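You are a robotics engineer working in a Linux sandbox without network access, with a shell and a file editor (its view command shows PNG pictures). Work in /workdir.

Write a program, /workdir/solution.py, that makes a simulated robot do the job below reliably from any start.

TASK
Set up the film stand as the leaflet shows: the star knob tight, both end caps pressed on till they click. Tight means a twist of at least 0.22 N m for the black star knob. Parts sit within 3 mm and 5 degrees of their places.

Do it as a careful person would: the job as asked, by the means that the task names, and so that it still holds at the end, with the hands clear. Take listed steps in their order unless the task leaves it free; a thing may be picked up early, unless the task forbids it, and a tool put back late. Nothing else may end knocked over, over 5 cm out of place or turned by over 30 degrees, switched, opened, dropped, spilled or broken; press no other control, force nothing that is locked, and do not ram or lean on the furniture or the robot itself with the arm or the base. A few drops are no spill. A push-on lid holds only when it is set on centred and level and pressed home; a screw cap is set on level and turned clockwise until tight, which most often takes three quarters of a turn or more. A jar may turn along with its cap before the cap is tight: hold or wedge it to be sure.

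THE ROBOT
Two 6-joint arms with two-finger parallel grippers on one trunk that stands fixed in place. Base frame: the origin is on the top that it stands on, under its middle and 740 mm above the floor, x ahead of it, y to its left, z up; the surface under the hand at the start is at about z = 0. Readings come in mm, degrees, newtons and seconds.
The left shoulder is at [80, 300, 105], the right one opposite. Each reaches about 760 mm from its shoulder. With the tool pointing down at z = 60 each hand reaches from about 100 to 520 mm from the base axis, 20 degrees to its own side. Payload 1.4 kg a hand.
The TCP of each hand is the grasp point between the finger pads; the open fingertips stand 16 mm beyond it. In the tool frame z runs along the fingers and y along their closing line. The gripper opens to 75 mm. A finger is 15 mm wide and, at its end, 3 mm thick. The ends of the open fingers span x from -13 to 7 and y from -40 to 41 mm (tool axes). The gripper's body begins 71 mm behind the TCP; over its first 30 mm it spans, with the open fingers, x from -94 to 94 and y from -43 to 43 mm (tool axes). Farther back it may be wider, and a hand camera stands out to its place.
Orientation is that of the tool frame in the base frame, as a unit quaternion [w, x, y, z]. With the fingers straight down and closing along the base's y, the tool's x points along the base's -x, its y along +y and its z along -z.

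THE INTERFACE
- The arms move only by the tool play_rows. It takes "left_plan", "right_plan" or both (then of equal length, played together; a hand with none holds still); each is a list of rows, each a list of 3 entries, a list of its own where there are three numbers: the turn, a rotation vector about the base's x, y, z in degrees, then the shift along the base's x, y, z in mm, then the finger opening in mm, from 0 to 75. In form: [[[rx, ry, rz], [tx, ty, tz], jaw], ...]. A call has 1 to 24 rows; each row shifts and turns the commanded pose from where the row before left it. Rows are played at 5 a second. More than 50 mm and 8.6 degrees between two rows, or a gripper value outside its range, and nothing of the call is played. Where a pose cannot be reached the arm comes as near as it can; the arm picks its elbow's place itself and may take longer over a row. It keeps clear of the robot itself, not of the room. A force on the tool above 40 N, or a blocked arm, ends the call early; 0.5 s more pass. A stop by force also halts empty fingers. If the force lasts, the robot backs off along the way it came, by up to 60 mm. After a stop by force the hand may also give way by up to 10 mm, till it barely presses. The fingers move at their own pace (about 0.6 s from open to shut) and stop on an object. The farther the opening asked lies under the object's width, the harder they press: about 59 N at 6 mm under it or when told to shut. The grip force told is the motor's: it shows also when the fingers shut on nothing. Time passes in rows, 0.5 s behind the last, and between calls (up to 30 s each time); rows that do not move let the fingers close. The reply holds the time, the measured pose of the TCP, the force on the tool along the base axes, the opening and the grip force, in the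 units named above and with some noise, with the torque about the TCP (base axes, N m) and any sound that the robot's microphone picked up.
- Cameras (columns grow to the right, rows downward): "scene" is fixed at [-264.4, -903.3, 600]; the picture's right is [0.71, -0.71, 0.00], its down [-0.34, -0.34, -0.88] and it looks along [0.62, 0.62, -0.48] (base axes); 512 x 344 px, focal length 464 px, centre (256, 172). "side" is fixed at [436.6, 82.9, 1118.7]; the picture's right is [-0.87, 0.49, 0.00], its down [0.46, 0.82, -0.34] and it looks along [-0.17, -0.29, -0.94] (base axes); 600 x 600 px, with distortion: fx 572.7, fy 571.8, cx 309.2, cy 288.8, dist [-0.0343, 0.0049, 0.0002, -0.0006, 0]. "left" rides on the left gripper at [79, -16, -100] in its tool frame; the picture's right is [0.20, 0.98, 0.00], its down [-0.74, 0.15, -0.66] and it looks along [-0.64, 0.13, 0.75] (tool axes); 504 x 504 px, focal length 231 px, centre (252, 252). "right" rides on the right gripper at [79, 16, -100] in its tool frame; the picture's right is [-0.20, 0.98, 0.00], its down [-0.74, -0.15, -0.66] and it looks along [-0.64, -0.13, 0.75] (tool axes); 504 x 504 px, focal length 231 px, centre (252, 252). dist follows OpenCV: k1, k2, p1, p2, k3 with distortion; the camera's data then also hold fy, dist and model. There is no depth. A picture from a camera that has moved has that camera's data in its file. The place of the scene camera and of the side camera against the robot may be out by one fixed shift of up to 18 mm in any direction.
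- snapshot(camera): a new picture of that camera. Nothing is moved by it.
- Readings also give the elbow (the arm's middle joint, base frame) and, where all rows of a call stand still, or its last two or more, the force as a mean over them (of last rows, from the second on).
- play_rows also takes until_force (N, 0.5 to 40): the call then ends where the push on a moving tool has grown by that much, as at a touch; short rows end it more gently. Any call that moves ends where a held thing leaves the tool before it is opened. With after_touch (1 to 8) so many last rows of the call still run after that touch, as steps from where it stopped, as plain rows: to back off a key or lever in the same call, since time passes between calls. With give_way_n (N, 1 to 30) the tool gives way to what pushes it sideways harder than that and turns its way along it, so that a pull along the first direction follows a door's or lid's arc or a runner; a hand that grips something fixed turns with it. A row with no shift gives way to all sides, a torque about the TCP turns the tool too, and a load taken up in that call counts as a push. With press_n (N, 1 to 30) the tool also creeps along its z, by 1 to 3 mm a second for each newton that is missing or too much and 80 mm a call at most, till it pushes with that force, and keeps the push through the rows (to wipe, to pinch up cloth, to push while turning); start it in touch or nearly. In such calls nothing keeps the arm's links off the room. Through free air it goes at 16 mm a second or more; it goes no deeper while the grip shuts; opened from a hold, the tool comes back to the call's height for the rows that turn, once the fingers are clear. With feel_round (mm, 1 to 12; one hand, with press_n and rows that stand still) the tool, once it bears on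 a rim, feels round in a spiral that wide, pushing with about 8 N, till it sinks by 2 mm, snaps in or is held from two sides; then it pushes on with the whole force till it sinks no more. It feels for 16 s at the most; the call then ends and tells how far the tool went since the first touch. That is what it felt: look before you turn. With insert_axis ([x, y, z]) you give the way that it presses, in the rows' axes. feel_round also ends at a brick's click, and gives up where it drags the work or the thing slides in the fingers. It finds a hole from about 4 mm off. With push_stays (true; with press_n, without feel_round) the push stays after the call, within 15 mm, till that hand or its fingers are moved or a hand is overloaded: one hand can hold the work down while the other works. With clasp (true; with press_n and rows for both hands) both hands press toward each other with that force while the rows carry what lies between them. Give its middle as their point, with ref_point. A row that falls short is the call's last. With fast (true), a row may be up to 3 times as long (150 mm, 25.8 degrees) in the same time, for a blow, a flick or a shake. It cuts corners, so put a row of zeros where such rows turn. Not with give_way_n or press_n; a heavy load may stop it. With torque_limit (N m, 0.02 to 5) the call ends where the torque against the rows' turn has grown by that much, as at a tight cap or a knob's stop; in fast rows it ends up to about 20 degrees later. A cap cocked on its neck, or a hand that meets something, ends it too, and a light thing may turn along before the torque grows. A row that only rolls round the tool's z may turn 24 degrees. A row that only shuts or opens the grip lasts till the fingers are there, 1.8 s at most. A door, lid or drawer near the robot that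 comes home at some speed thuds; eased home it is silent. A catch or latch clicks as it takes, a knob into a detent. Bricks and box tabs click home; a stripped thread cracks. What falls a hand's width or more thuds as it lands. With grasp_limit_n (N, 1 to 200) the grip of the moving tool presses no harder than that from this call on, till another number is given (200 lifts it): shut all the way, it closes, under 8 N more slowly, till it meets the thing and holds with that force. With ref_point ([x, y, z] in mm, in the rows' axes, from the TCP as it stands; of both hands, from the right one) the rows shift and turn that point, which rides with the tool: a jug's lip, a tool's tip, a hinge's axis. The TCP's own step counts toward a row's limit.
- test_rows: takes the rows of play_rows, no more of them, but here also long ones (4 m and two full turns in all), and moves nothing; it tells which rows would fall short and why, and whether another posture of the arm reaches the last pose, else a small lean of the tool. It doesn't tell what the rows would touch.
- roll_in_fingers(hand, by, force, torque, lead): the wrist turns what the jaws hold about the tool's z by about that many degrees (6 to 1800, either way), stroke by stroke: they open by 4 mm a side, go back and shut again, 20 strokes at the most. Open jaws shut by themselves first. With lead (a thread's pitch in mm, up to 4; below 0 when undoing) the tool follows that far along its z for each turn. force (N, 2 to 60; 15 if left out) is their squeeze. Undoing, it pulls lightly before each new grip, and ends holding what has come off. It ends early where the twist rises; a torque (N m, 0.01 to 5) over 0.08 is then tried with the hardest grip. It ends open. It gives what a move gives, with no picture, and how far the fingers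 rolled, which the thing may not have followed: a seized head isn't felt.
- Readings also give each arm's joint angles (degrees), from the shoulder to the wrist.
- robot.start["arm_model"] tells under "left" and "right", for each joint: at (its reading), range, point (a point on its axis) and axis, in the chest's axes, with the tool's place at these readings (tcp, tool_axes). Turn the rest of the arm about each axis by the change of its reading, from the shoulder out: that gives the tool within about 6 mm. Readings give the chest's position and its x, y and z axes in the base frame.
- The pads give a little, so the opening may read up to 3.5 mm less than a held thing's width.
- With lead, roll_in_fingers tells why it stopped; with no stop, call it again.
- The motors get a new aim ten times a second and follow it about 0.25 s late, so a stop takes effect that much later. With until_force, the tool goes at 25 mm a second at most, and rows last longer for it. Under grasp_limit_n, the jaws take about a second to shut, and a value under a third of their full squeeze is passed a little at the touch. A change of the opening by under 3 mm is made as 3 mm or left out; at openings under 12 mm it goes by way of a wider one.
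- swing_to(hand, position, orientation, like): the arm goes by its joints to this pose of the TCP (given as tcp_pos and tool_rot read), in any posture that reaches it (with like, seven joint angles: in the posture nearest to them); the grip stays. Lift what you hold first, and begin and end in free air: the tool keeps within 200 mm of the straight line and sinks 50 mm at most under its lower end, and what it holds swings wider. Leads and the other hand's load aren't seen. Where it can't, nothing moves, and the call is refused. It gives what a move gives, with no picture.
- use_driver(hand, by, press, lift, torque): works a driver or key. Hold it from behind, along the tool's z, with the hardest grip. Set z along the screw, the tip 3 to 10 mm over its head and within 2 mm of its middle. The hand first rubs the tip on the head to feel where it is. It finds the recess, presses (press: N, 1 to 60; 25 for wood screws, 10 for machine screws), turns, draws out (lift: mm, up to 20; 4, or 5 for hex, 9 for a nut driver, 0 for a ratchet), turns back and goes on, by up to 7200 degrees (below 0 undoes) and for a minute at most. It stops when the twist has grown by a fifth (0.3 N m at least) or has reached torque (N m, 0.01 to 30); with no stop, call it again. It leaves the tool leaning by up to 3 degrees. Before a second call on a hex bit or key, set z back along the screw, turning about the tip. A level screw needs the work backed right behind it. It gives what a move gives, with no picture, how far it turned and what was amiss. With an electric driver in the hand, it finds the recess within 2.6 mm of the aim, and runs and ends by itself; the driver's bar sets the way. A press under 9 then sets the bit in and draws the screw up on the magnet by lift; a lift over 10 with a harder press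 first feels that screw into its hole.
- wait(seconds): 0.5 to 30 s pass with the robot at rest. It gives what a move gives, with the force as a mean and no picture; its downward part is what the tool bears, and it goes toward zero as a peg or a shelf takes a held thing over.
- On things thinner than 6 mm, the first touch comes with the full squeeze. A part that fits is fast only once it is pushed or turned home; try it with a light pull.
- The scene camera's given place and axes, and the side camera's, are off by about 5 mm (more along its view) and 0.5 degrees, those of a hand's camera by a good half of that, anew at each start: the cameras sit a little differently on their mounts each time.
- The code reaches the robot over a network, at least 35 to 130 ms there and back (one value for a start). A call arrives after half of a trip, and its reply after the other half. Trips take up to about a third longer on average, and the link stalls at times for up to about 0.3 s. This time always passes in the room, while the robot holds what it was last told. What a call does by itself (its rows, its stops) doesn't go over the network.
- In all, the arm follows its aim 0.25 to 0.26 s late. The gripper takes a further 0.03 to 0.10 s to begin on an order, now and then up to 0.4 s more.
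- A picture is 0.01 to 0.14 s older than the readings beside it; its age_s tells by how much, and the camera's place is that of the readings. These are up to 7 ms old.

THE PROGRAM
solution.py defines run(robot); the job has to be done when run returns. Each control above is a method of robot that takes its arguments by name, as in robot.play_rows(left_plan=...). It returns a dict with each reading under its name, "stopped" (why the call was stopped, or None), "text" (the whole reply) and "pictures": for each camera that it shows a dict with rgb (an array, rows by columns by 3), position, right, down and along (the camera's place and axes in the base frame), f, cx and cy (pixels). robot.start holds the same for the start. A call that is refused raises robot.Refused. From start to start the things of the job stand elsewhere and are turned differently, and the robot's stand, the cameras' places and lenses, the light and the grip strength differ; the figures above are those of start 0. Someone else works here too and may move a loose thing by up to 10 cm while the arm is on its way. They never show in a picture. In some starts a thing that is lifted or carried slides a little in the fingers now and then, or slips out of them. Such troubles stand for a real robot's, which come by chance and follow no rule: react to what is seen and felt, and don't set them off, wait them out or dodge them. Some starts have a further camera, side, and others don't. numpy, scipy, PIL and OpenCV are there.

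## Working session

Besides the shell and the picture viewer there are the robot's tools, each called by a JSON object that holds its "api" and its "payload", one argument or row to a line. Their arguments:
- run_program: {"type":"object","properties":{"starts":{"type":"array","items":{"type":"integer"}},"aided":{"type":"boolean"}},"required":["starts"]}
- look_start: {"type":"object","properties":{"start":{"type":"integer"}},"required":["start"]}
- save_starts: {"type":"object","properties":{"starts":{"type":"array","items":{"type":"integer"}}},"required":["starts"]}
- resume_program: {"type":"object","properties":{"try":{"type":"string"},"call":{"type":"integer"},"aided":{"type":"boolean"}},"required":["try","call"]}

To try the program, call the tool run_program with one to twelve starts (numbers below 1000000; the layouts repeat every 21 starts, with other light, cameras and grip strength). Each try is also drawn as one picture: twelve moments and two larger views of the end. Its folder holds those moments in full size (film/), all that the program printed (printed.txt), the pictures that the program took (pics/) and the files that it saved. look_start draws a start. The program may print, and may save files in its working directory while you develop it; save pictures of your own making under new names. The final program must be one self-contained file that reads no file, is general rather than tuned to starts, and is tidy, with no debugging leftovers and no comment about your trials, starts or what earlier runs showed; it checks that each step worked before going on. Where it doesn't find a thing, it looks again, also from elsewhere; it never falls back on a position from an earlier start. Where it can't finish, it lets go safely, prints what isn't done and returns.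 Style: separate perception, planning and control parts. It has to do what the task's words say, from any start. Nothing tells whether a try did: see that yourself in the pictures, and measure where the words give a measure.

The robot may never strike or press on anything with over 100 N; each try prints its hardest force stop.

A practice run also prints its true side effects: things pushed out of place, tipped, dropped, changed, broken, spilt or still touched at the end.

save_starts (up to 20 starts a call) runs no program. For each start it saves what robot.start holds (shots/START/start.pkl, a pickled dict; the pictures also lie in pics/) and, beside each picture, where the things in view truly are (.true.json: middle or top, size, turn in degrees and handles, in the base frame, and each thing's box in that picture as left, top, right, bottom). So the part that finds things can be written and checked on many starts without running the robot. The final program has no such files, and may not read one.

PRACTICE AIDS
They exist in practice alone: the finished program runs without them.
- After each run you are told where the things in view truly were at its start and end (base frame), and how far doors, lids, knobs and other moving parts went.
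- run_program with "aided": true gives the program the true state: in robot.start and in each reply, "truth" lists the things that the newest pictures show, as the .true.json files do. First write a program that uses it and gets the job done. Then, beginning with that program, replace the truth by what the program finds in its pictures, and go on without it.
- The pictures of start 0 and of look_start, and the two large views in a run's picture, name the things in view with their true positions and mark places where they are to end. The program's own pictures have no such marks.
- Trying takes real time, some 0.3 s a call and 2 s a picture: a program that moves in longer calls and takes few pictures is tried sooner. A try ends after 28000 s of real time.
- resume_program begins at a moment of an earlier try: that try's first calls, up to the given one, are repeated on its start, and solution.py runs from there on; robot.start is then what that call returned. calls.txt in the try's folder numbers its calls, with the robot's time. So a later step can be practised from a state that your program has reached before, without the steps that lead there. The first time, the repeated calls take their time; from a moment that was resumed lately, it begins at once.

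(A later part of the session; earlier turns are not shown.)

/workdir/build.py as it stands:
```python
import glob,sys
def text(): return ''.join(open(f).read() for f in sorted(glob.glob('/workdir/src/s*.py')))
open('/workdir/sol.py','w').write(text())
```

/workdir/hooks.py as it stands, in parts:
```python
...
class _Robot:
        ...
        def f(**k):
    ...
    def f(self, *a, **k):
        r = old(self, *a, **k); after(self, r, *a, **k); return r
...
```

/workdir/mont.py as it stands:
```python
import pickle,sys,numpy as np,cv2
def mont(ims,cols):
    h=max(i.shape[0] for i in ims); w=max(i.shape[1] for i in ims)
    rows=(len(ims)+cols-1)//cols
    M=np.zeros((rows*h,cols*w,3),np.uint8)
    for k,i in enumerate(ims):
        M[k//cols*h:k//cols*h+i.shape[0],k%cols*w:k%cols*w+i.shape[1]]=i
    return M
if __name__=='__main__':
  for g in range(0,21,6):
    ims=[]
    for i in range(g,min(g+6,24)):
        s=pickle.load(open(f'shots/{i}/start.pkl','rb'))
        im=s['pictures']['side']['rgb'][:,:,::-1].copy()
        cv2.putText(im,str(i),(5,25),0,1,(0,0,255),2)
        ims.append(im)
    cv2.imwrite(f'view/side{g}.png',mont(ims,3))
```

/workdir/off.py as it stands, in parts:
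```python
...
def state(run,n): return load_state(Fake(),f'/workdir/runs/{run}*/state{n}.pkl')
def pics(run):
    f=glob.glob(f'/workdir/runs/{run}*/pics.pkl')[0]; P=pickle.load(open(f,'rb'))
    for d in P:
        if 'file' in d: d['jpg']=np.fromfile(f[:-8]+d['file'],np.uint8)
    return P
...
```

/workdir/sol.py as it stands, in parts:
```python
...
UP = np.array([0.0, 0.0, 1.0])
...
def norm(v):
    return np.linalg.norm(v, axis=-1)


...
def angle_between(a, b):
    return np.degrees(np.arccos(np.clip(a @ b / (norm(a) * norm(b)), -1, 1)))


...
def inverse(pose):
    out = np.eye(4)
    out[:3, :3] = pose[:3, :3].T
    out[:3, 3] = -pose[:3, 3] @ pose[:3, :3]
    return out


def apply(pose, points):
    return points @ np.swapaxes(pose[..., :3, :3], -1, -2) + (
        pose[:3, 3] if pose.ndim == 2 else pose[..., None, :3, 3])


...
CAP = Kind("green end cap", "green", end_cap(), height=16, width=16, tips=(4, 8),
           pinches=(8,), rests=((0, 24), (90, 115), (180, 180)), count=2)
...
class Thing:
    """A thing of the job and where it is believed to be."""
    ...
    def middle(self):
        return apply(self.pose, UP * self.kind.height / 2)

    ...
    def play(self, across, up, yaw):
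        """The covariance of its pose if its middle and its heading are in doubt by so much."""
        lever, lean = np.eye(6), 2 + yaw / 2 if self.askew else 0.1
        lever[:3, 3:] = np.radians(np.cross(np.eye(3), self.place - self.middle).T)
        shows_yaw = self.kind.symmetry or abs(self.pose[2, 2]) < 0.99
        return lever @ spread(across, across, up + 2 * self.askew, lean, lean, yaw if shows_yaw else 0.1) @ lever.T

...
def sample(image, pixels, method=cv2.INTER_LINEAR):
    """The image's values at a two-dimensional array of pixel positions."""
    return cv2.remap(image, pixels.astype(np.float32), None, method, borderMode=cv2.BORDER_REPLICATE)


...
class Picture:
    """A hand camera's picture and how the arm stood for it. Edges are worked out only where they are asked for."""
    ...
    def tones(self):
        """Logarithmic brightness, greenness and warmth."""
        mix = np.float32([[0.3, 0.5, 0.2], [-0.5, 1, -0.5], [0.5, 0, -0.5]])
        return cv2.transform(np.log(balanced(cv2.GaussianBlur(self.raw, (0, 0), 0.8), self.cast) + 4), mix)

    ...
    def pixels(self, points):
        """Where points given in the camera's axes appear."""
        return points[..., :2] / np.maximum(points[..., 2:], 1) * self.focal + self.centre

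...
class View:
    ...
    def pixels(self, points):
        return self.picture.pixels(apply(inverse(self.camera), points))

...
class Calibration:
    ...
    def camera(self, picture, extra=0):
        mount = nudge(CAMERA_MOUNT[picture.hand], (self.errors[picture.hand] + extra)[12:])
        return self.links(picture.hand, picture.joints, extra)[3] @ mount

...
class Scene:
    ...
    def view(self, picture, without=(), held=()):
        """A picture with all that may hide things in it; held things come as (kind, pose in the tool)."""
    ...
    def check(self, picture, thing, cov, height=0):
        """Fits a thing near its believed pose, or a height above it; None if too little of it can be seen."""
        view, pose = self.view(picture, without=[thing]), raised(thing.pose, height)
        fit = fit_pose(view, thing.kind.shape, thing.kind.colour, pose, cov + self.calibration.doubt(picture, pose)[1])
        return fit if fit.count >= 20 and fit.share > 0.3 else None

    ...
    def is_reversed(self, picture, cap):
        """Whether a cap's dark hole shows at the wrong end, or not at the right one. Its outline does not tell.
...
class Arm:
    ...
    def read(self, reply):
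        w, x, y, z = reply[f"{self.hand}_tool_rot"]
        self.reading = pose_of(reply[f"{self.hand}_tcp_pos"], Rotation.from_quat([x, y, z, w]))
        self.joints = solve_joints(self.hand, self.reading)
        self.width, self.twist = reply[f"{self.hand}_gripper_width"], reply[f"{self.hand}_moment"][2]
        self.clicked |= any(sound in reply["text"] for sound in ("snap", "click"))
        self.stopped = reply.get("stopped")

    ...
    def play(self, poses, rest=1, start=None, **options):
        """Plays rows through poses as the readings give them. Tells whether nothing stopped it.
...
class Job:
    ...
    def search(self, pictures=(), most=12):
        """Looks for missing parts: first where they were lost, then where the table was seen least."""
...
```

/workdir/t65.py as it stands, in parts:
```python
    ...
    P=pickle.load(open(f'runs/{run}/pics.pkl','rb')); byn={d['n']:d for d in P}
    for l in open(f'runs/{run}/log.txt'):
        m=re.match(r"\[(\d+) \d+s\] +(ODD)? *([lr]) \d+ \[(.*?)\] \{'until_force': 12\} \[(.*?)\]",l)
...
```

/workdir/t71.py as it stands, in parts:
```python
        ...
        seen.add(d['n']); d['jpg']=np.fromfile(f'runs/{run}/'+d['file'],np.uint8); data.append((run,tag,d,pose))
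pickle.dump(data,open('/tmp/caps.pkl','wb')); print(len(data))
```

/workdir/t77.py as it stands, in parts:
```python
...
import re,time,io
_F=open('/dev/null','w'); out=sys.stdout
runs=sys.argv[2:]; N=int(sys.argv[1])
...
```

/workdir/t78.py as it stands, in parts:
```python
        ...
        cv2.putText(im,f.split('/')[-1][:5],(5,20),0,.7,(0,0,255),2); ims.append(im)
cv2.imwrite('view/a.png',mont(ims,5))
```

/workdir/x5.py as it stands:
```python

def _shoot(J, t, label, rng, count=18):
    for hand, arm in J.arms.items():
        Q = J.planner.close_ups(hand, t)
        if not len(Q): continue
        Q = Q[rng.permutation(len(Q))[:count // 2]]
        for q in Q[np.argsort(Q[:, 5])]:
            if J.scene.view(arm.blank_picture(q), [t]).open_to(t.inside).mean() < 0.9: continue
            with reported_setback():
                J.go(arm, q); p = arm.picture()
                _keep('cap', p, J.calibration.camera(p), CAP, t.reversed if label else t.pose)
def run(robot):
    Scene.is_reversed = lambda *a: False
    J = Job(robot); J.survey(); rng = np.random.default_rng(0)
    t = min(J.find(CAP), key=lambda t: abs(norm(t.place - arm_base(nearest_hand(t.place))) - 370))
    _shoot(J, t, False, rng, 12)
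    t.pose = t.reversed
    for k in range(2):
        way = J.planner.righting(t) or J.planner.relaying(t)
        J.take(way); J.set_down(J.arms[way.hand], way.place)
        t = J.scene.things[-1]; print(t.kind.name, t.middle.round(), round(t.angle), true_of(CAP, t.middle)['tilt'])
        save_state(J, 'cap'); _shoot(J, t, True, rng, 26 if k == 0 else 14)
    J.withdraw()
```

```bash
cd /workdir; cat > t79.py <<'EOF'
from off import *
import pickle
_F=open('/dev/null','w')
D=[]
for s in (709,65,69,602,705,706,710,703):
    run=f'064_start{s}'; import re
    n=int(re.search(r"\[(\d+) \d+s\] STATE cap",open(f'runs/{run}/log.txt').read())[1])
    J,_=state(run,n); S=J.scene; S.things=[t for t in S.things if t.kind is not CAP]
    for d in pics(run):
        if d['tag']!='cap': continue
        p=Picture(d['hand'],dict(rgb=cv2.imdecode(d['jpg'],1),f=d['f'],cx=d['c'][0]+.5,cy=d['c'][1]+.5),d['joints'],d['jaw'])
        true=Thing(CAP,d['pose']); view=S.view(p)
        slant=angle_between(apply(inverse(true.pose),view.camera[:3,3])-8*UP,UP)
        row=dict(s=s,n=d['n'],slant=slant,range=norm(view.camera[:3,3]-true.middle),angle=true.angle,fits=[])
        for pose in (true.pose,true.reversed):
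            t=Thing(CAP,pose); f=S.check(p,t,t.play(3,1,8))
            if not f: row['fits'].append(None); continue
            t.pose=f.pose; sl=angle_between(apply(inverse(t.pose),view.camera[:3,3]),UP)
            g=np.stack(np.meshgrid(np.arange(-9,9.1,.5),np.arange(-9,9.1,.5),[16.*(sl<90)]),-1)[:,:,0]
            row['fits'].append(dict(support=f.support,rev=S.is_reversed(p,t),face=sample(p.tones(),view.pixels(apply(t.pose,g)))[...,0],sl=sl))
        c=view.pixels(true.middle[None])[0].round().astype(int); row['crop']=cv2.getRectSubPix(p.raw,(44,44),tuple(map(float,c)))
        D.append(row)
pickle.dump(D,open('caps.pkl','wb')); print(len(D))
D.sort(key=lambda r:r['slant']); ims=[]
for r in D[::2]:
    im=cv2.resize((255*(r['crop'][...,::-1]/255.)**.7).astype(np.uint8),(110,110),interpolation=cv2.INTER_CUBIC)
    a,b=[('-' if not f else 'R' if f['rev'] else '.') for f in r['fits']]
    cv2.putText(im,f"{r['slant']:.0f} {a}{b}",(2,12),0,.45,(0,0,255),1); ims.append(im)
cv2.imwrite('view/a.png',mont(ims,16))
for lo in range(0,180,10):
    R=[r for r in D if lo<=r['slant']<lo+10 and all(r['fits'])]
    if R: print(lo,len(R),'false flips',sum(r['fits'][0]['rev'] for r in R),'true flips',sum(r['fits'][1]['rev'] for r in R),'support diff',np.percentile([r['fits'][0]['support']-r['fits'][1]['support'] for r in R],[0,10,50,90]).round(2))
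EOF
python -W ignore t79.py; for s in 709 65 705; do grep -v "STATE\|look" runs/064_start$s/log.txt | sed -n '/obs green/,$p' | cut -c1-150 | tail -11; done
```

```text
[97 0s] review green end cap s1.00 tint1.00 [ 4.1 -1.4  0.4]
[97 0s] review green end cap s1.00 tint1.00 [ 5.2 -1.8  0.2]
[97 0s] review green end cap s0.66 tint1.00 [ 4.8 -1.8  0.2]
[97 0s] review green end cap s0.87 tint1.00 [ 2.2 -4.1  0.4]
[97 0s] review green end cap s1.00 tint1.00 [ 3.2 -3.5  0.4]
[97 0s] review green end cap s0.86 tint1.00 [ 3.3 -3.7  0.7]
[97 0s] review green end cap s0.89 tint1.00 [ 4.9 -4.4  2.4]
[97 0s] review green end cap s0.96 tint1.00 [ 5.1 -3.9  2.3]
[97 0s] review green end cap s0.96 tint1.00 [ 5.8 -3.7  1.6]
[97 0s] review green end cap s0.96 tint1.00 [ 6.3 -3.7  1.5]
[97 0s] review green end cap s1.00 tint1.00 [ 5.5 -3.8  2.1]
[97 0s] review green end cap s0.85 tint1.00 [ 6.  -4.   1.9]
[97 0s] review green end cap s0.76 tint1.00 [ 5.9 -4.1  2.1]
[97 0s] review green end cap s0.79 tint1.00 [ 6.2 -4.   2.2]
[97 0s] review green end cap s0.75 tint1.00 [ 6.8 -3.8  0.9]
[97 0s] review green end cap s0.73 tint1.00 [ 5.9 -2.7  1.6]
[97 0s] review green end cap s0.91 tint1.00 [ 2.4 -4.6  0.7]
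[97 0s] review green end cap s0.88 tint1.00 [ 2.7 -4.   0.7]
[97 0s] review green end cap s0.93 tint1.00 [ 0.5 -4.2  0.3]
[97 0s] review green end cap s1.00 tint1.00 [ 3.5 -1.9 -0.1]
[97 0s] review green end cap s0.87 tint1.00 [ 3.9 -1.5  0.2]
[93 0s] review green end cap s1.00 tint1.00 [-3.2 -4.1  0.4]
[93 0s] review green end cap s0.67 tint1.00 [-3.1 -3.7  0.3]
[93 0s] review green end cap s0.91 tint1.00 [-5.1 -5.5  0.6]
[93 0s] review green end cap s0.61 tint1.00 [-5.  -5.   0.4]
[93 0s] review green end cap s1.00 tint1.00 [-0.9 -4.5  0.7]
[93 0s] review green end cap s0.68 tint1.00 [-1.3 -4.3  0.4]
[93 0s] review green end cap s0.65 tint1.00 [-0.7 -3.9  0.1]
[93 0s] review green end cap s0.97 tint1.00 [-4.6 -4.5  1.5]
[93 0s] review green end cap s1.00 tint1.00 [-4.1 -4.4  1.5]
[93 0s] review green end cap s0.97 tint1.00 [-3.5 -4.2  1.7]
[93 0s] review green end cap s0.92 tint1.00 [-3.2 -5.1  1.6]
[93 0s] review green end cap s1.00 tint1.00 [-5.9 -6.3  1.9]
[93 0s] review green end cap s0.96 tint1.00 [-5.2 -6.4  1.9]
[93 0s] review green end cap s1.00 tint1.00 [-3.2 -5.6  2.4]
[93 0s] review green end cap s0.93 tint1.00 [-2.8 -5.3  2.6]
[93 0s] review green end cap s1.00 tint1.00 [-1.6 -6.5  2. ]
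[93 0s] review green end cap s0.86 tint1.00 [-1.2 -6.   2.3]
[93 0s] review green end cap s1.00 tint1.00 [-1.7 -3.7  0.4]
[93 0s] review green end cap s1.00 tint1.00 [ 0.8 -6.9  2. ]
[93 0s] review green end cap s0.78 tint1.00 [ 1.8 -6.7  2. ]
[93 0s] review green end cap s1.00 tint1.00 [ 0.9 -4.8  0.9]
[93 0s] review green end cap s0.79 tint1.00 [ 2.  -4.7  0.8]
[93 0s] review green end cap s1.00 tint1.00 [-0.1 -5.2  0.9]
[93 0s] review green end cap s0.76 tint1.00 [ 1.  -5.1  1. ]
[93 0s] review green end cap s1.00 tint1.00 [-0.5 -5.5  1.2]
[93 0s] review green end cap s0.76 tint1.00 [ 0.5 -5.4  1.3]
[93 0s] review green end cap s0.79 tint1.00 [ 1.1 -3.8  0.5]
[93 0s] review green end cap s1.00 tint1.00 [ 0.8 -4.   0.5]
[93 0s] review green end cap s0.74 tint1.00 [ 1.5 -3.6  0.9]
[93 0s] review green end cap s0.97 tint1.00 [-3.7 -3.3  1.3]
[93 0s] review green end cap s1.00 tint1.00 [-3.1 -3.6  1.3]
[93 0s] review green end cap s0.97 tint1.00 [-5.  -3.8  1.6]
[93 0s] review green end cap s0.96 tint1.00 [-4.5 -4.   1.6]
[93 0s] review green end cap s0.93 tint1.00 [-3.5 -3.5  1.6]
[93 0s] review green end cap s0.93 tint1.00 [-2.8 -3.3  1.6]
[93 0s] review green end cap s0.97 tint1.00 [-2.6 -3.6  2.8]
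[93 0s] review green end cap s0.90 tint1.00 [-2.2 -4.8  2.6]
[93 0s] review green end cap s1.00 tint1.00 [ 1.  -4.8  1. ]
[93 0s] review green end cap s0.77 tint1.00 [ 2.  -4.6  1.1]
[93 0s] review green end cap s1.00 tint1.00 [-1.  -5.9  0.9]
[93 0s] review green end cap s0.81 tint1.00 [ 0.1 -5.7  0.9]
[85 0s] review green end cap s0.77 tint1.00 [ 3.5 -1.9 -0.8]
[85 0s] review green end cap s0.81 tint1.00 [ 4.  -1.5 -0.6]
[85 0s] review green end cap s1.00 tint1.00 [3.4 4.4 0.4]
[85 0s] review green end cap s0.92 tint1.00 [3.9 4.7 0.6]
[85 0s] review green end cap s1.00 tint1.00 [2.9 6.6 1.3]
[85 0s] review green end cap s0.72 tint1.00 [4.3 6.7 1.3]
[85 0s] review green end cap s1.00 tint1.00 [0.2 4.3 0.4]
[85 0s] review green end cap s0.86 tint1.00 [0.7 4.5 0.9]
[85 0s] review green end cap s1.00 tint1.00 [1.7 6.6 1.6]
[85 0s] review green end cap s0.72 tint1.00 [2.7 7.  1.7]
[85 0s] review green end cap s1.00 tint1.00 [0.6 5.2 0.3]
[85 0s] review green end cap s0.73 tint1.00 [1.6 5.5 0.4]
[85 0s] review green end cap s1.00 tint1.00 [1.6 6.  1. ]
[85 0s] review green end cap s0.74 tint1.00 [2.6 6.4 1.1]
[85 0s] review green end cap s1.00 tint1.00 [1.  5.1 0.5]
[85 0s] review green end cap s0.71 tint1.00 [1.9 5.5 0.7]
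[85 0s] review green end cap s1.00 tint1.00 [1.4 6.  0.8]
[85 0s] review green end cap s0.72 tint1.00 [2.3 6.4 0.9]
[85 0s] review green end cap s1.00 tint1.00 [1.4 4.9 0.5]
[85 0s] review green end cap s0.78 tint1.00 [2.4 5.3 0.4]
[85 0s] review green end cap s1.00 tint1.00 [0.8 6.9 0.5]
[85 0s] review green end cap s0.85 tint1.00 [1.5 7.2 0.8]
[85 0s] review green end cap s0.83 tint1.00 [ 3.7 -2.8 -0.6]
[85 0s] review green end cap s1.00 tint1.00 [ 4.  -2.8 -0.2]
[85 0s] review green end cap s0.82 tint1.00 [4.2 5.4 1.4]
[85 0s] review green end cap s0.98 tint1.00 [4.7 5.4 2. ]
[85 0s] review green end cap s0.87 tint1.00 [4.2 5.6 1.5]
[85 0s] review green end cap s0.97 tint1.00 [4.7 5.7 1.9]
[85 0s] review green end cap s0.82 tint1.00 [2.3 4.5 1.1]
[85 0s] review green end cap s1.00 tint1.00 [2.7 4.5 1.4]
[85 0s] review green end cap s0.84 tint1.00 [1.9 5.3 1.1]
[85 0s] review green end cap s1.00 tint1.00 [2.2 5.6 1.5]
[85 0s] review green end cap s0.84 tint1.00 [1.7 4.3 0.8]
[85 0s] review green end cap s1.00 tint1.00 [1.8 4.8 0.9]
[85 0s] review green end cap s0.80 tint1.00 [1.6 5.9 1.2]
[85 0s] review green end cap s1.00 tint1.00 [1.5 6.3 1.5]
[99 0s] review green end cap s1.00 tint1.00 [-3.7 -1.9  0.1]
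[99 0s] review green end cap s0.97 tint1.00 [-3.4 -2.4 -0.2]
[99 0s] review green end cap s0.66 tint1.00 [-3.4 -2.  -0.8]
[99 0s] review green end cap s1.00 tint1.00 [ 0.4 -4.3  0. ]
[99 0s] review green end cap s0.66 tint1.00 [ 0.2 -4.5 -0.1]
[99 0s] review green end cap s1.00 tint1.00 [ 0.8 -5.2  0.7]
[99 0s] review green end cap s0.66 tint1.00 [ 0.5 -5.2  0.3]
[99 0s] review green end cap s1.00 tint1.00 [3.7 2.7 0.3]
[99 0s] review green end cap s0.73 tint1.00 [ 3.3  2.4 -0.3]
[99 0s] review green end cap s1.00 tint1.00 [3.3 3.9 0. ]
[99 0s] review green end cap s0.70 tint1.00 [ 3.1  3.6 -0.7]
[99 0s] review green end cap s1.00 tint1.00 [-4.1  2.9 -1.3]
[99 0s] review green end cap s0.89 tint1.00 [-3.8  2.3 -0.9]
[99 0s] review green end cap s1.00 tint1.00 [-4.2  3.  -0.7]
[99 0s] review green end cap s0.74 tint1.00 [-4.   2.1 -0.6]
[99 0s] review green end cap s1.00 tint1.00 [-4.9  1.  -0.8]
[99 0s] review green end cap s0.73 tint1.00 [-4.6  0.  -0.6]
[99 0s] review green end cap s1.00 tint1.00 [-5.5 -0.3  0.4]
[99 0s] review green end cap s0.69 tint1.00 [-5.3 -1.5  0.3]
[99 0s] review green end cap s1.00 tint1.00 [-5.5  0.4 -0. ]
[99 0s] review green end cap s0.74 tint1.00 [-5.4 -0.7 -0.1]
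[99 0s] review green end cap s1.00 tint1.00 [-4.7  2.  -0.8]
[99 0s] review green end cap s0.87 tint1.00 [-4.8  1.3 -0.2]
[99 0s] review green end cap s1.00 tint1.00 [-4.2  1.1 -0.2]
[99 0s] review green end cap s0.88 tint1.00 [-4.3  0.8 -0. ]
[99 0s] review green end cap s1.00 tint1.00 [-0.3  3.9 -1.1]
[99 0s] review green end cap s1.00 tint1.00 [ 1.5  6.4 -0.3]
[99 0s] review green end cap s0.87 tint1.00 [ 1.7  6.1 -0.3]
[99 0s] review green end cap s1.00 tint1.00 [-1.   5.8 -0.5]
[99 0s] review green end cap s0.83 tint0.98 [-1.1  5.4 -0.1]
[99 0s] review green end cap s0.91 tint1.00 [ 1.9  8.4 -1. ]
[99 0s] review green end cap s0.71 tint1.00 [ 1.6  7.7 -1. ]
[99 0s] review green end cap s0.74 tint1.00 [-0.1  7.3  0.6]
[99 0s] review green end cap s0.86 tint1.00 [ 0.9  7.  -0. ]
[99 0s] review green end cap s0.79 tint1.00 [1.1 7.9 0.2]
[99 0s] review green end cap s0.89 tint1.00 [1.4 7.  0.2]
[99 0s] review green end cap s0.85 tint1.00 [0.6 8.  0.8]
[99 0s] review green end cap s1.00 tint1.00 [0.6 6.9 0.7]
[99 0s] review green end cap s0.78 tint0.69 [1.7 6.9 0.3]
[99 0s] review green end cap s1.00 tint1.00 [1.9 5.9 0.3]
[99 0s] review green end cap s0.88 tint0.85 [ 0.7  5.9 -0.4]
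[99 0s] review green end cap s1.00 tint1.00 [ 0.8  4.9 -0.4]
[99 0s] review green end cap s0.82 tint1.00 [-0.8  7.4  0.1]
[99 0s] review green end cap s1.00 tint1.00 [-0.7  6.4 -0.1]
[99 0s] review green end cap s0.73 tint0.94 [-0.9  7.6 -0.2]
[99 0s] review green end cap s1.00 tint1.00 [-0.7  6.6 -0.3]
[99 0s] review green end cap s0.79 tint0.71 [-0.6  7.4  0. ]
[99 0s] review green end cap s0.97 tint1.00 [-0.7  6.4 -0.2]
[99 0s] review green end cap s1.00 tint1.00 [ 4.3 -0.1  0.8]
[99 0s] review green end cap s0.84 tint1.00 [ 4.  -0.7  0.6]
[99 0s] review green end cap s0.97 tint1.00 [ 4.4 -0.6  0.9]
[99 0s] review green end cap s0.87 tint1.00 [ 3.8  3.6 -0.4]
[99 0s] review green end cap s1.00 tint1.00 [ 4.1  3.5 -0.2]
[99 0s] review green end cap s0.82 tint1.00 [ 3.8  5.7 -0.7]
[99 0s] review green end cap s0.97 tint1.00 [ 4.1  5.9 -0.3]
[99 0s] review green end cap s1.00 tint1.00 [ 2.3  3.4 -0.1]
[99 0s] review green end cap s0.87 tint1.00 [4.7 7.3 0.7]
[99 0s] review green end cap s1.00 tint1.00 [5.2 8.  1.2]
[99 0s] review green end cap s0.81 tint0.96 [ 3.   7.  -0.6]
[99 0s] review green end cap s0.97 tint0.79 [ 3.   7.3 -0. ]
[99 0s] review green end cap s0.74 tint1.00 [3.2 7.3 0.3]
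[99 0s] review green end cap s0.96 tint1.00 [3.1 7.6 0.3]
[99 0s] review green end cap s0.94 tint1.00 [ 3.9 -2.9  0.1]
[99 0s] review green end cap s0.97 tint1.00 [ 4.4 -2.4 -0.1]
[99 0s] review green end cap s0.93 tint1.00 [ 3.9 -1.5  0.3]
[99 0s] review green end cap s0.97 tint1.00 [ 4.2 -1.1 -0.1]
[99 0s] review green end cap s0.69 tint1.00 [2.4 3.5 1.1]
[99 0s] review green end cap s0.69 tint1.00 [2.6 3.3 0.8]
[99 0s] review green end cap s0.97 tint1.00 [4.2 0.1 0.6]
[99 0s] review green end cap s0.75 tint1.00 [5.1 0.3 0.8]
[103 0s] review green end cap s1.00 tint1.00 [ 0.1 -5.5  0.9]
[103 0s] review green end cap s0.69 tint1.00 [ 0.1 -5.   0.3]
[103 0s] review green end cap s1.00 tint1.00 [ 1.8 -4.   1. ]
[103 0s] review green end cap s0.72 tint1.00 [ 1.6 -3.7  0.3]
[103 0s] review green end cap s1.00 tint1.00 [ 2.  -3.8  0.8]
[103 0s] review green end cap s0.70 tint1.00 [ 1.8 -3.7  0.1]
[103 0s] review green end cap s0.88 tint0.97 [-3.1 -4.7 -0.3]
[103 0s] review green end cap s0.92 tint1.00 [-2.2 -5.  -0.1]
[103 0s] review green end cap s0.92 tint1.00 [-3.6 -5.2  0.1]
[103 0s] review green end cap s0.79 tint1.00 [-3.1 -5.3  0.3]
[103 0s] review green end cap s1.00 tint1.00 [-3.2 -6.7  0.8]
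[103 0s] review green end cap s0.92 tint0.99 [-2.8 -6.5  1.2]
[103 0s] review green end cap s1.00 tint1.00 [-1.7 -4.2 -0.1]
[103 0s] review green end cap s0.94 tint1.00 [-1.2 -3.7  0.9]
[103 0s] review green end cap s1.00 tint1.00 [-1.8 -6.1  0.1]
[103 0s] review green end cap s0.87 tint1.00 [-1.3 -5.9  0.7]
[103 0s] review green end cap s0.97 tint1.00 [-1.7 -7.3  0.7]
[103 0s] review green end cap s0.86 tint1.00 [-1.  -7.6  0.9]
[103 0s] review green end cap s1.00 tint1.00 [-2.  -8.3  1.1]
[103 0s] review green end cap s0.78 tint1.00 [-1.1 -8.5  1.2]
[103 0s] review green end cap s1.00 tint1.00 [-0.1 -4.9 -0.3]
[103 0s] review green end cap s0.80 tint1.00 [ 0.7 -5.4 -0.2]
[103 0s] review green end cap s1.00 tint1.00 [ 0.7 -4.8 -0.3]
[103 0s] review green end cap s0.71 tint1.00 [ 1.7 -5.3 -0.2]
[103 0s] review green end cap s0.80 tint1.00 [-2.1 -4.1 -0.1]
[103 0s] review green end cap s1.00 tint1.00 [-2.3 -4.3  0.1]
[103 0s] review green end cap s0.85 tint1.00 [-2.1 -7.5  1.2]
[103 0s] review green end cap s1.00 tint1.00 [-2.2 -8.   1.8]
[103 0s] review green end cap s1.00 tint1.00 [-0.1 -4.2  0.3]
[103 0s] review green end cap s0.78 tint1.00 [-0.1 -4.7  0.2]
[103 0s] review green end cap s1.00 tint1.00 [ 0.  -5.2  0.5]
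[103 0s] review green end cap s0.84 tint1.00 [ 1.3 -5.   1.4]
[103 0s] review green end cap s1.00 tint1.00 [ 1.8 -5.6  1.9]
[103 0s] review green end cap s1.00 tint1.00 [ 1.3 -3.7  0.6]
[103 0s] review green end cap s0.98 tint1.00 [-0.4  3.7  1.6]
[103 0s] review green end cap s1.00 tint1.00 [-2.   3.7  0.9]
[91 0s] review green end cap s1.00 tint1.00 [3.  4.3 1. ]
[91 0s] review green end cap s0.73 tint1.00 [3.4 5.1 1.1]
[91 0s] review green end cap s1.00 tint1.00 [1.1 4.8 0.4]
[91 0s] review green end cap s0.76 tint1.00 [1.3 5.6 0.5]
[91 0s] review green end cap s0.75 tint1.00 [0.9 4.7 0.6]
[91 0s] review green end cap s0.93 tint1.00 [-0.4  4.6  3.2]
[91 0s] review green end cap s0.72 tint1.00 [-0.2  5.5  3.1]
[91 0s] review green end cap s1.00 tint1.00 [0.3 4.7 2.4]
[91 0s] review green end cap s0.76 tint1.00 [0.7 5.6 2.5]
[91 0s] review green end cap s0.72 tint1.00 [1.1 4.4 1.4]
[91 0s] review green end cap s1.00 tint1.00 [-0.7  5.5  2. ]
[91 0s] review green end cap s0.73 tint1.00 [-0.3  6.3  2.1]
[91 0s] review green end cap s1.00 tint1.00 [0.9 4.8 1. ]
[91 0s] review green end cap s0.78 tint1.00 [1.2 5.6 1.1]
[91 0s] review green end cap s1.00 tint1.00 [-2.   4.1  0.1]
[91 0s] review green end cap s0.87 tint1.00 [-1.7  4.6  0.6]
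[91 0s] review green end cap s1.00 tint1.00 [-1.3  5.2  0.3]
[91 0s] review green end cap s0.88 tint1.00 [-0.8  6.1  0.5]
[91 0s] review green end cap s1.00 tint1.00 [ 3.1 -2.   1.6]
[91 0s] review green end cap s0.81 tint1.00 [ 3.9 -0.2  1.4]
[91 0s] review green end cap s1.00 tint1.00 [ 4.  -0.2  2.4]
[91 0s] review green end cap s1.00 tint1.00 [3.6 2.1 1.5]
[91 0s] review green end cap s0.79 tint1.00 [2.2 4.1 2.8]
[91 0s] review green end cap s0.98 tint1.00 [2.4 4.3 3.7]
[91 0s] review green end cap s0.83 tint1.00 [1.7 4.6 1.8]
[91 0s] review green end cap s1.00 tint1.00 [2.  4.8 2.4]
[91 0s] review green end cap s0.89 tint1.00 [0.9 5.1 3.4]
[91 0s] review green end cap s1.00 tint1.00 [1.  5.3 4.4]
[91 0s] review green end cap s0.85 tint1.00 [-0.8  5.4  2.3]
[91 0s] review green end cap s0.95 tint1.00 [-0.9  5.7  2.9]
350
10 4 false flips 0 true flips 0 support diff [0.27 0.29 0.34 0.35]
20 42 false flips 0 true flips 11 support diff [0.27 0.29 0.33 0.35]
30 25 false flips 0 true flips 25 support diff [0.21 0.29 0.31 0.33]
40 11 false flips 0 true flips 11 support diff [0.27 0.28 0.3  0.31]
50 20 false flips 0 true flips 19 support diff [0.21 0.22 0.26 0.29]
60 39 false flips 0 true flips 0 support diff [0.11 0.18 0.23 0.27]
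70 36 false flips 0 true flips 0 support diff [0.05 0.08 0.13 0.17]
80 24 false flips 0 true flips 0 support diff [0.02 0.05 0.08 0.21]
90 32 false flips 0 true flips 0 support diff [-0.08 -0.03  0.04  0.17]
100 22 false flips 0 true flips 0 support diff [-0.14 -0.11 -0.07 -0.  ]
110 26 false flips 0 true flips 3 support diff [-0.27 -0.22 -0.13 -0.07]
120 10 false flips 0 true flips 8 support diff [-0.18 -0.16 -0.13 -0.07]
130 9 false flips 0 true flips 9 support diff [-0.19 -0.19 -0.17 -0.14]
140 19 false flips 0 true flips 19 support diff [-0.22 -0.2  -0.17 -0.1 ]
150 28 false flips 0 true flips 28 support diff [-0.23 -0.2  -0.17 -0.14]
160 3 false flips 0 true flips 2 support diff [-0.2  -0.19 -0.13 -0.11]
[97 198s] parts 12 [] | green end cap [ 366. -254.    8.] a90 q0.86 TRUE [365.0, -256.0, 8.0] a90 | again
[142 282s] obs green end cap s0.69 sh1.00 [ 360.8 -261.     8.7] [ 360.8 -261.     8.6]
[144 284s] obs green end cap s0.74 sh1.00 [ 360.3 -261.7    8.3] [ 360.2 -261.5    8.5]
[145 285s]    r 5 [  0.8  -0.4 -17.3] {'until_force': 12} [362.3, -261.5, 25.2] F [0.5, -0.2, 1.5] M [0.0, 0.01, -0.05] w 33.0 []
[146 286s] grip 14.7
[148 288s] load green end cap s0.66 sh0.80 shift [ 0.8  0.3 -0.6  0.  -0.7  0. ] at [ 271.46 -278.84   57.12]
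[150 295s] load green end cap s0.60 sh0.77 shift [-0.2  0.2  0.6 -0.  -1.1 -0. ] at [ 121.64 -122.21   41.32]
[152 298s]    r 4 [-0.9 -0.2 -9.1] {'until_force': 8} [362.6, -40.8, 26.0] F [-3.8, -2.0, 2.6] M [-0.06, 0.05, -0.02] w 14.7 []
[161 320s] parts 12 [] | green end cap [371. -39.   8.] a90 q0.88 TRUE [369.0, -42.0, 8.0] a90 | again
[192 365s]    r 4 [ 0.4 -0.3 40. ] {'until_force': 15} [370.1, -30.9, 154.5] F [0.4, -0.9, -2.1] M [0.04, -0.01, 0.01] w 32.8 []
[194 370s] real 500 cpu 137 MB 152
[152 287s] obs green end cap s0.76 sh1.00 [ 362.7 -219.6    8.3] [ 362.7 -219.2    8.3]
[153 289s]    r 5 [ -0.6   0.8 -18.5] {'until_force': 12} [363.7, -215.9, 23.6] F [-0.6, 0.7, 0.7] M [-0.03, 0.04, -0.01] w 32.5 []
[154 290s] grip 14.7
[156 291s] load green end cap s0.68 sh0.72 shift [-0.8  0.1 -0.3  0.   0.4  0.1] at [ 242.   -246.11   57.74]
[158 294s] load green end cap s0.61 sh0.72 shift [-1.  -0.1  0.1  0.   0.3  0. ] at [ 227.01 -322.28   40.84]
[160 297s] ODD r 4 [-1.6 -1.3 -8.7] {'until_force': 8} [301.9, -257.6, 23.3] F [1.8, 1.1, 1.7] M [0.0, 0.05, 0.01] w 14.7 ["stopped in row 4 (right ha
[167 313s] parts 12 [] | green end cap [ 306. -260.    8.] a90 q0.97 TRUE [305.0, -259.0, 8.0] a90 | again
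[198 358s]    r 4 [ 0.4 -0.  40.1] {'until_force': 15} [303.0, -256.0, 186.1] F [-1.2, -0.6, -1.8] M [0.02, -0.02, -0.05] w 32.5 []
[200 360s] ODD r 15 [-57.4 -44.   94.1] {} [297.8, -268.1, 197.9] F [-1.1, -0.2, -2.6] M [0.01, -0.02, 0.0] w 32.5 ['right hand out of reach, approach
[202 363s] SETBACK the right arm fell short
[204 368s] real 457 cpu 109 MB 146
[99 200s] parts 12 [] | green end cap [450. 361.   8.] a90 q0.88 TRUE [448.0, 360.0, 8.0] a90 | again
[127 241s] obs green end cap s0.71 sh1.00 [445.4 354.    7.5] [445.4 354.    7.5]
[129 243s] obs green end cap s0.74 sh1.00 [445.6 354.1   7.7] [445.5 353.9   7.6]
[130 245s]    l 5 [  1.3   1.8 -17.1] {'until_force': 12} [445.5, 359.6, 18.9] F [0.3, -0.2, 0.7] M [-0.01, 0.06, 0.02] w 32.6 []
[131 247s] grip 14.8
[133 248s] load green end cap s0.51 sh0.56 shift [-2.9 -0.1 -0.7 -0.  -0.1  0. ] at [-107.45  222.69   58.68]
[135 251s] load NOT SEEN
[137 254s]    l 4 [ -1.    0.6 -11.4] {'until_force': 8} [449.1, 360.8, 16.4] F [0.0, 0.4, 1.4] M [0.03, 0.06, 0.05] w 14.8 []
[144 270s] parts 12 [] | green end cap [451. 358.   8.] a90 q0.98 TRUE [449.0, 359.0, 8.0] a90 | again
[159 291s]    l 4 [ 0.6 -0.1 40. ] {'until_force': 15} [448.4, 356.3, 114.4] F [-2.2, -0.3, -1.5] M [-0.03, -0.04, -0.02] w 32.9 []
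[161 295s] real 368 cpu 84 MB 153
```

View /workdir/view/a.png

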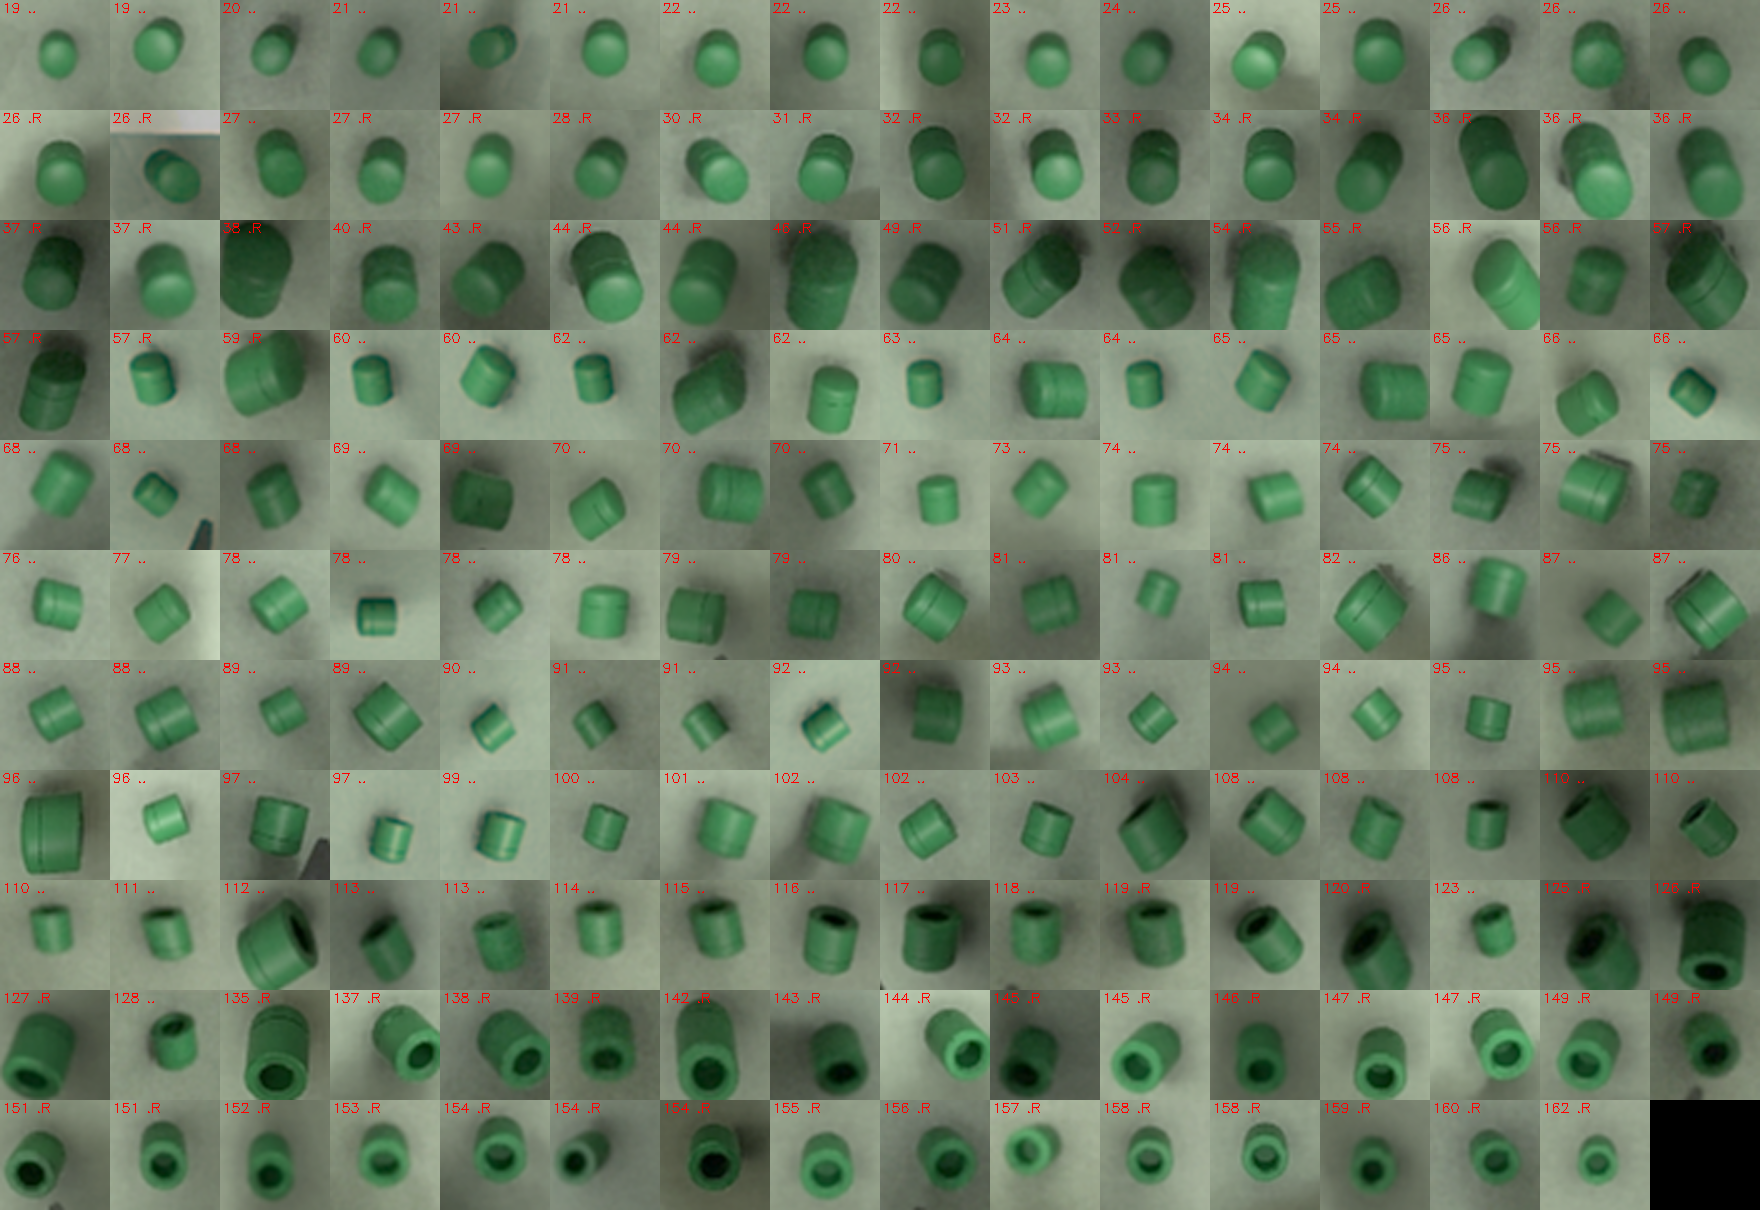

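```bash
cd /workdir; wc -l src/*; cat ed.py; cat mk.sh
```

```text
   172 src/s1_geometry.py
   329 src/s2_models.py
   255 src/s3_vision.py
   438 src/s4_scene.py
   525 src/s5_planning.py
   144 src/s6_control.py
   493 src/s7_task.py
  2356 total
def sub(path, a, b):
    path='/workdir/src/'+{'1':'s1_geometry','2':'s2_models','3':'s3_vision','4':'s4_scene','5':'s5_planning','6':'s6_control','7':'s7_task','h':'../hooks'}[path]+'.py'
    s=open(path).read(); assert s.count(a)==1, (path,s.count(a),a); open(path,'w').write(s.replace(a,b))
def between(path, a, b, new):
    p='/workdir/src/'+{'1':'s1_geometry','2':'s2_models','3':'s3_vision','4':'s4_scene','5':'s5_planning','6':'s6_control','7':'s7_task','h':'../hooks'}[path]+'.py'
    s=open(p).read(); assert s.count(a)==1,(s.count(a),a); i=s.index(a); j=len(s) if b is None else s.index(b,i+1); open(p,'w').write(s[:i]+new+s[j:])
cd /workdir; python build.py; cat sol.py $1 hooks.py > solution.py; python -c "import solution"
```

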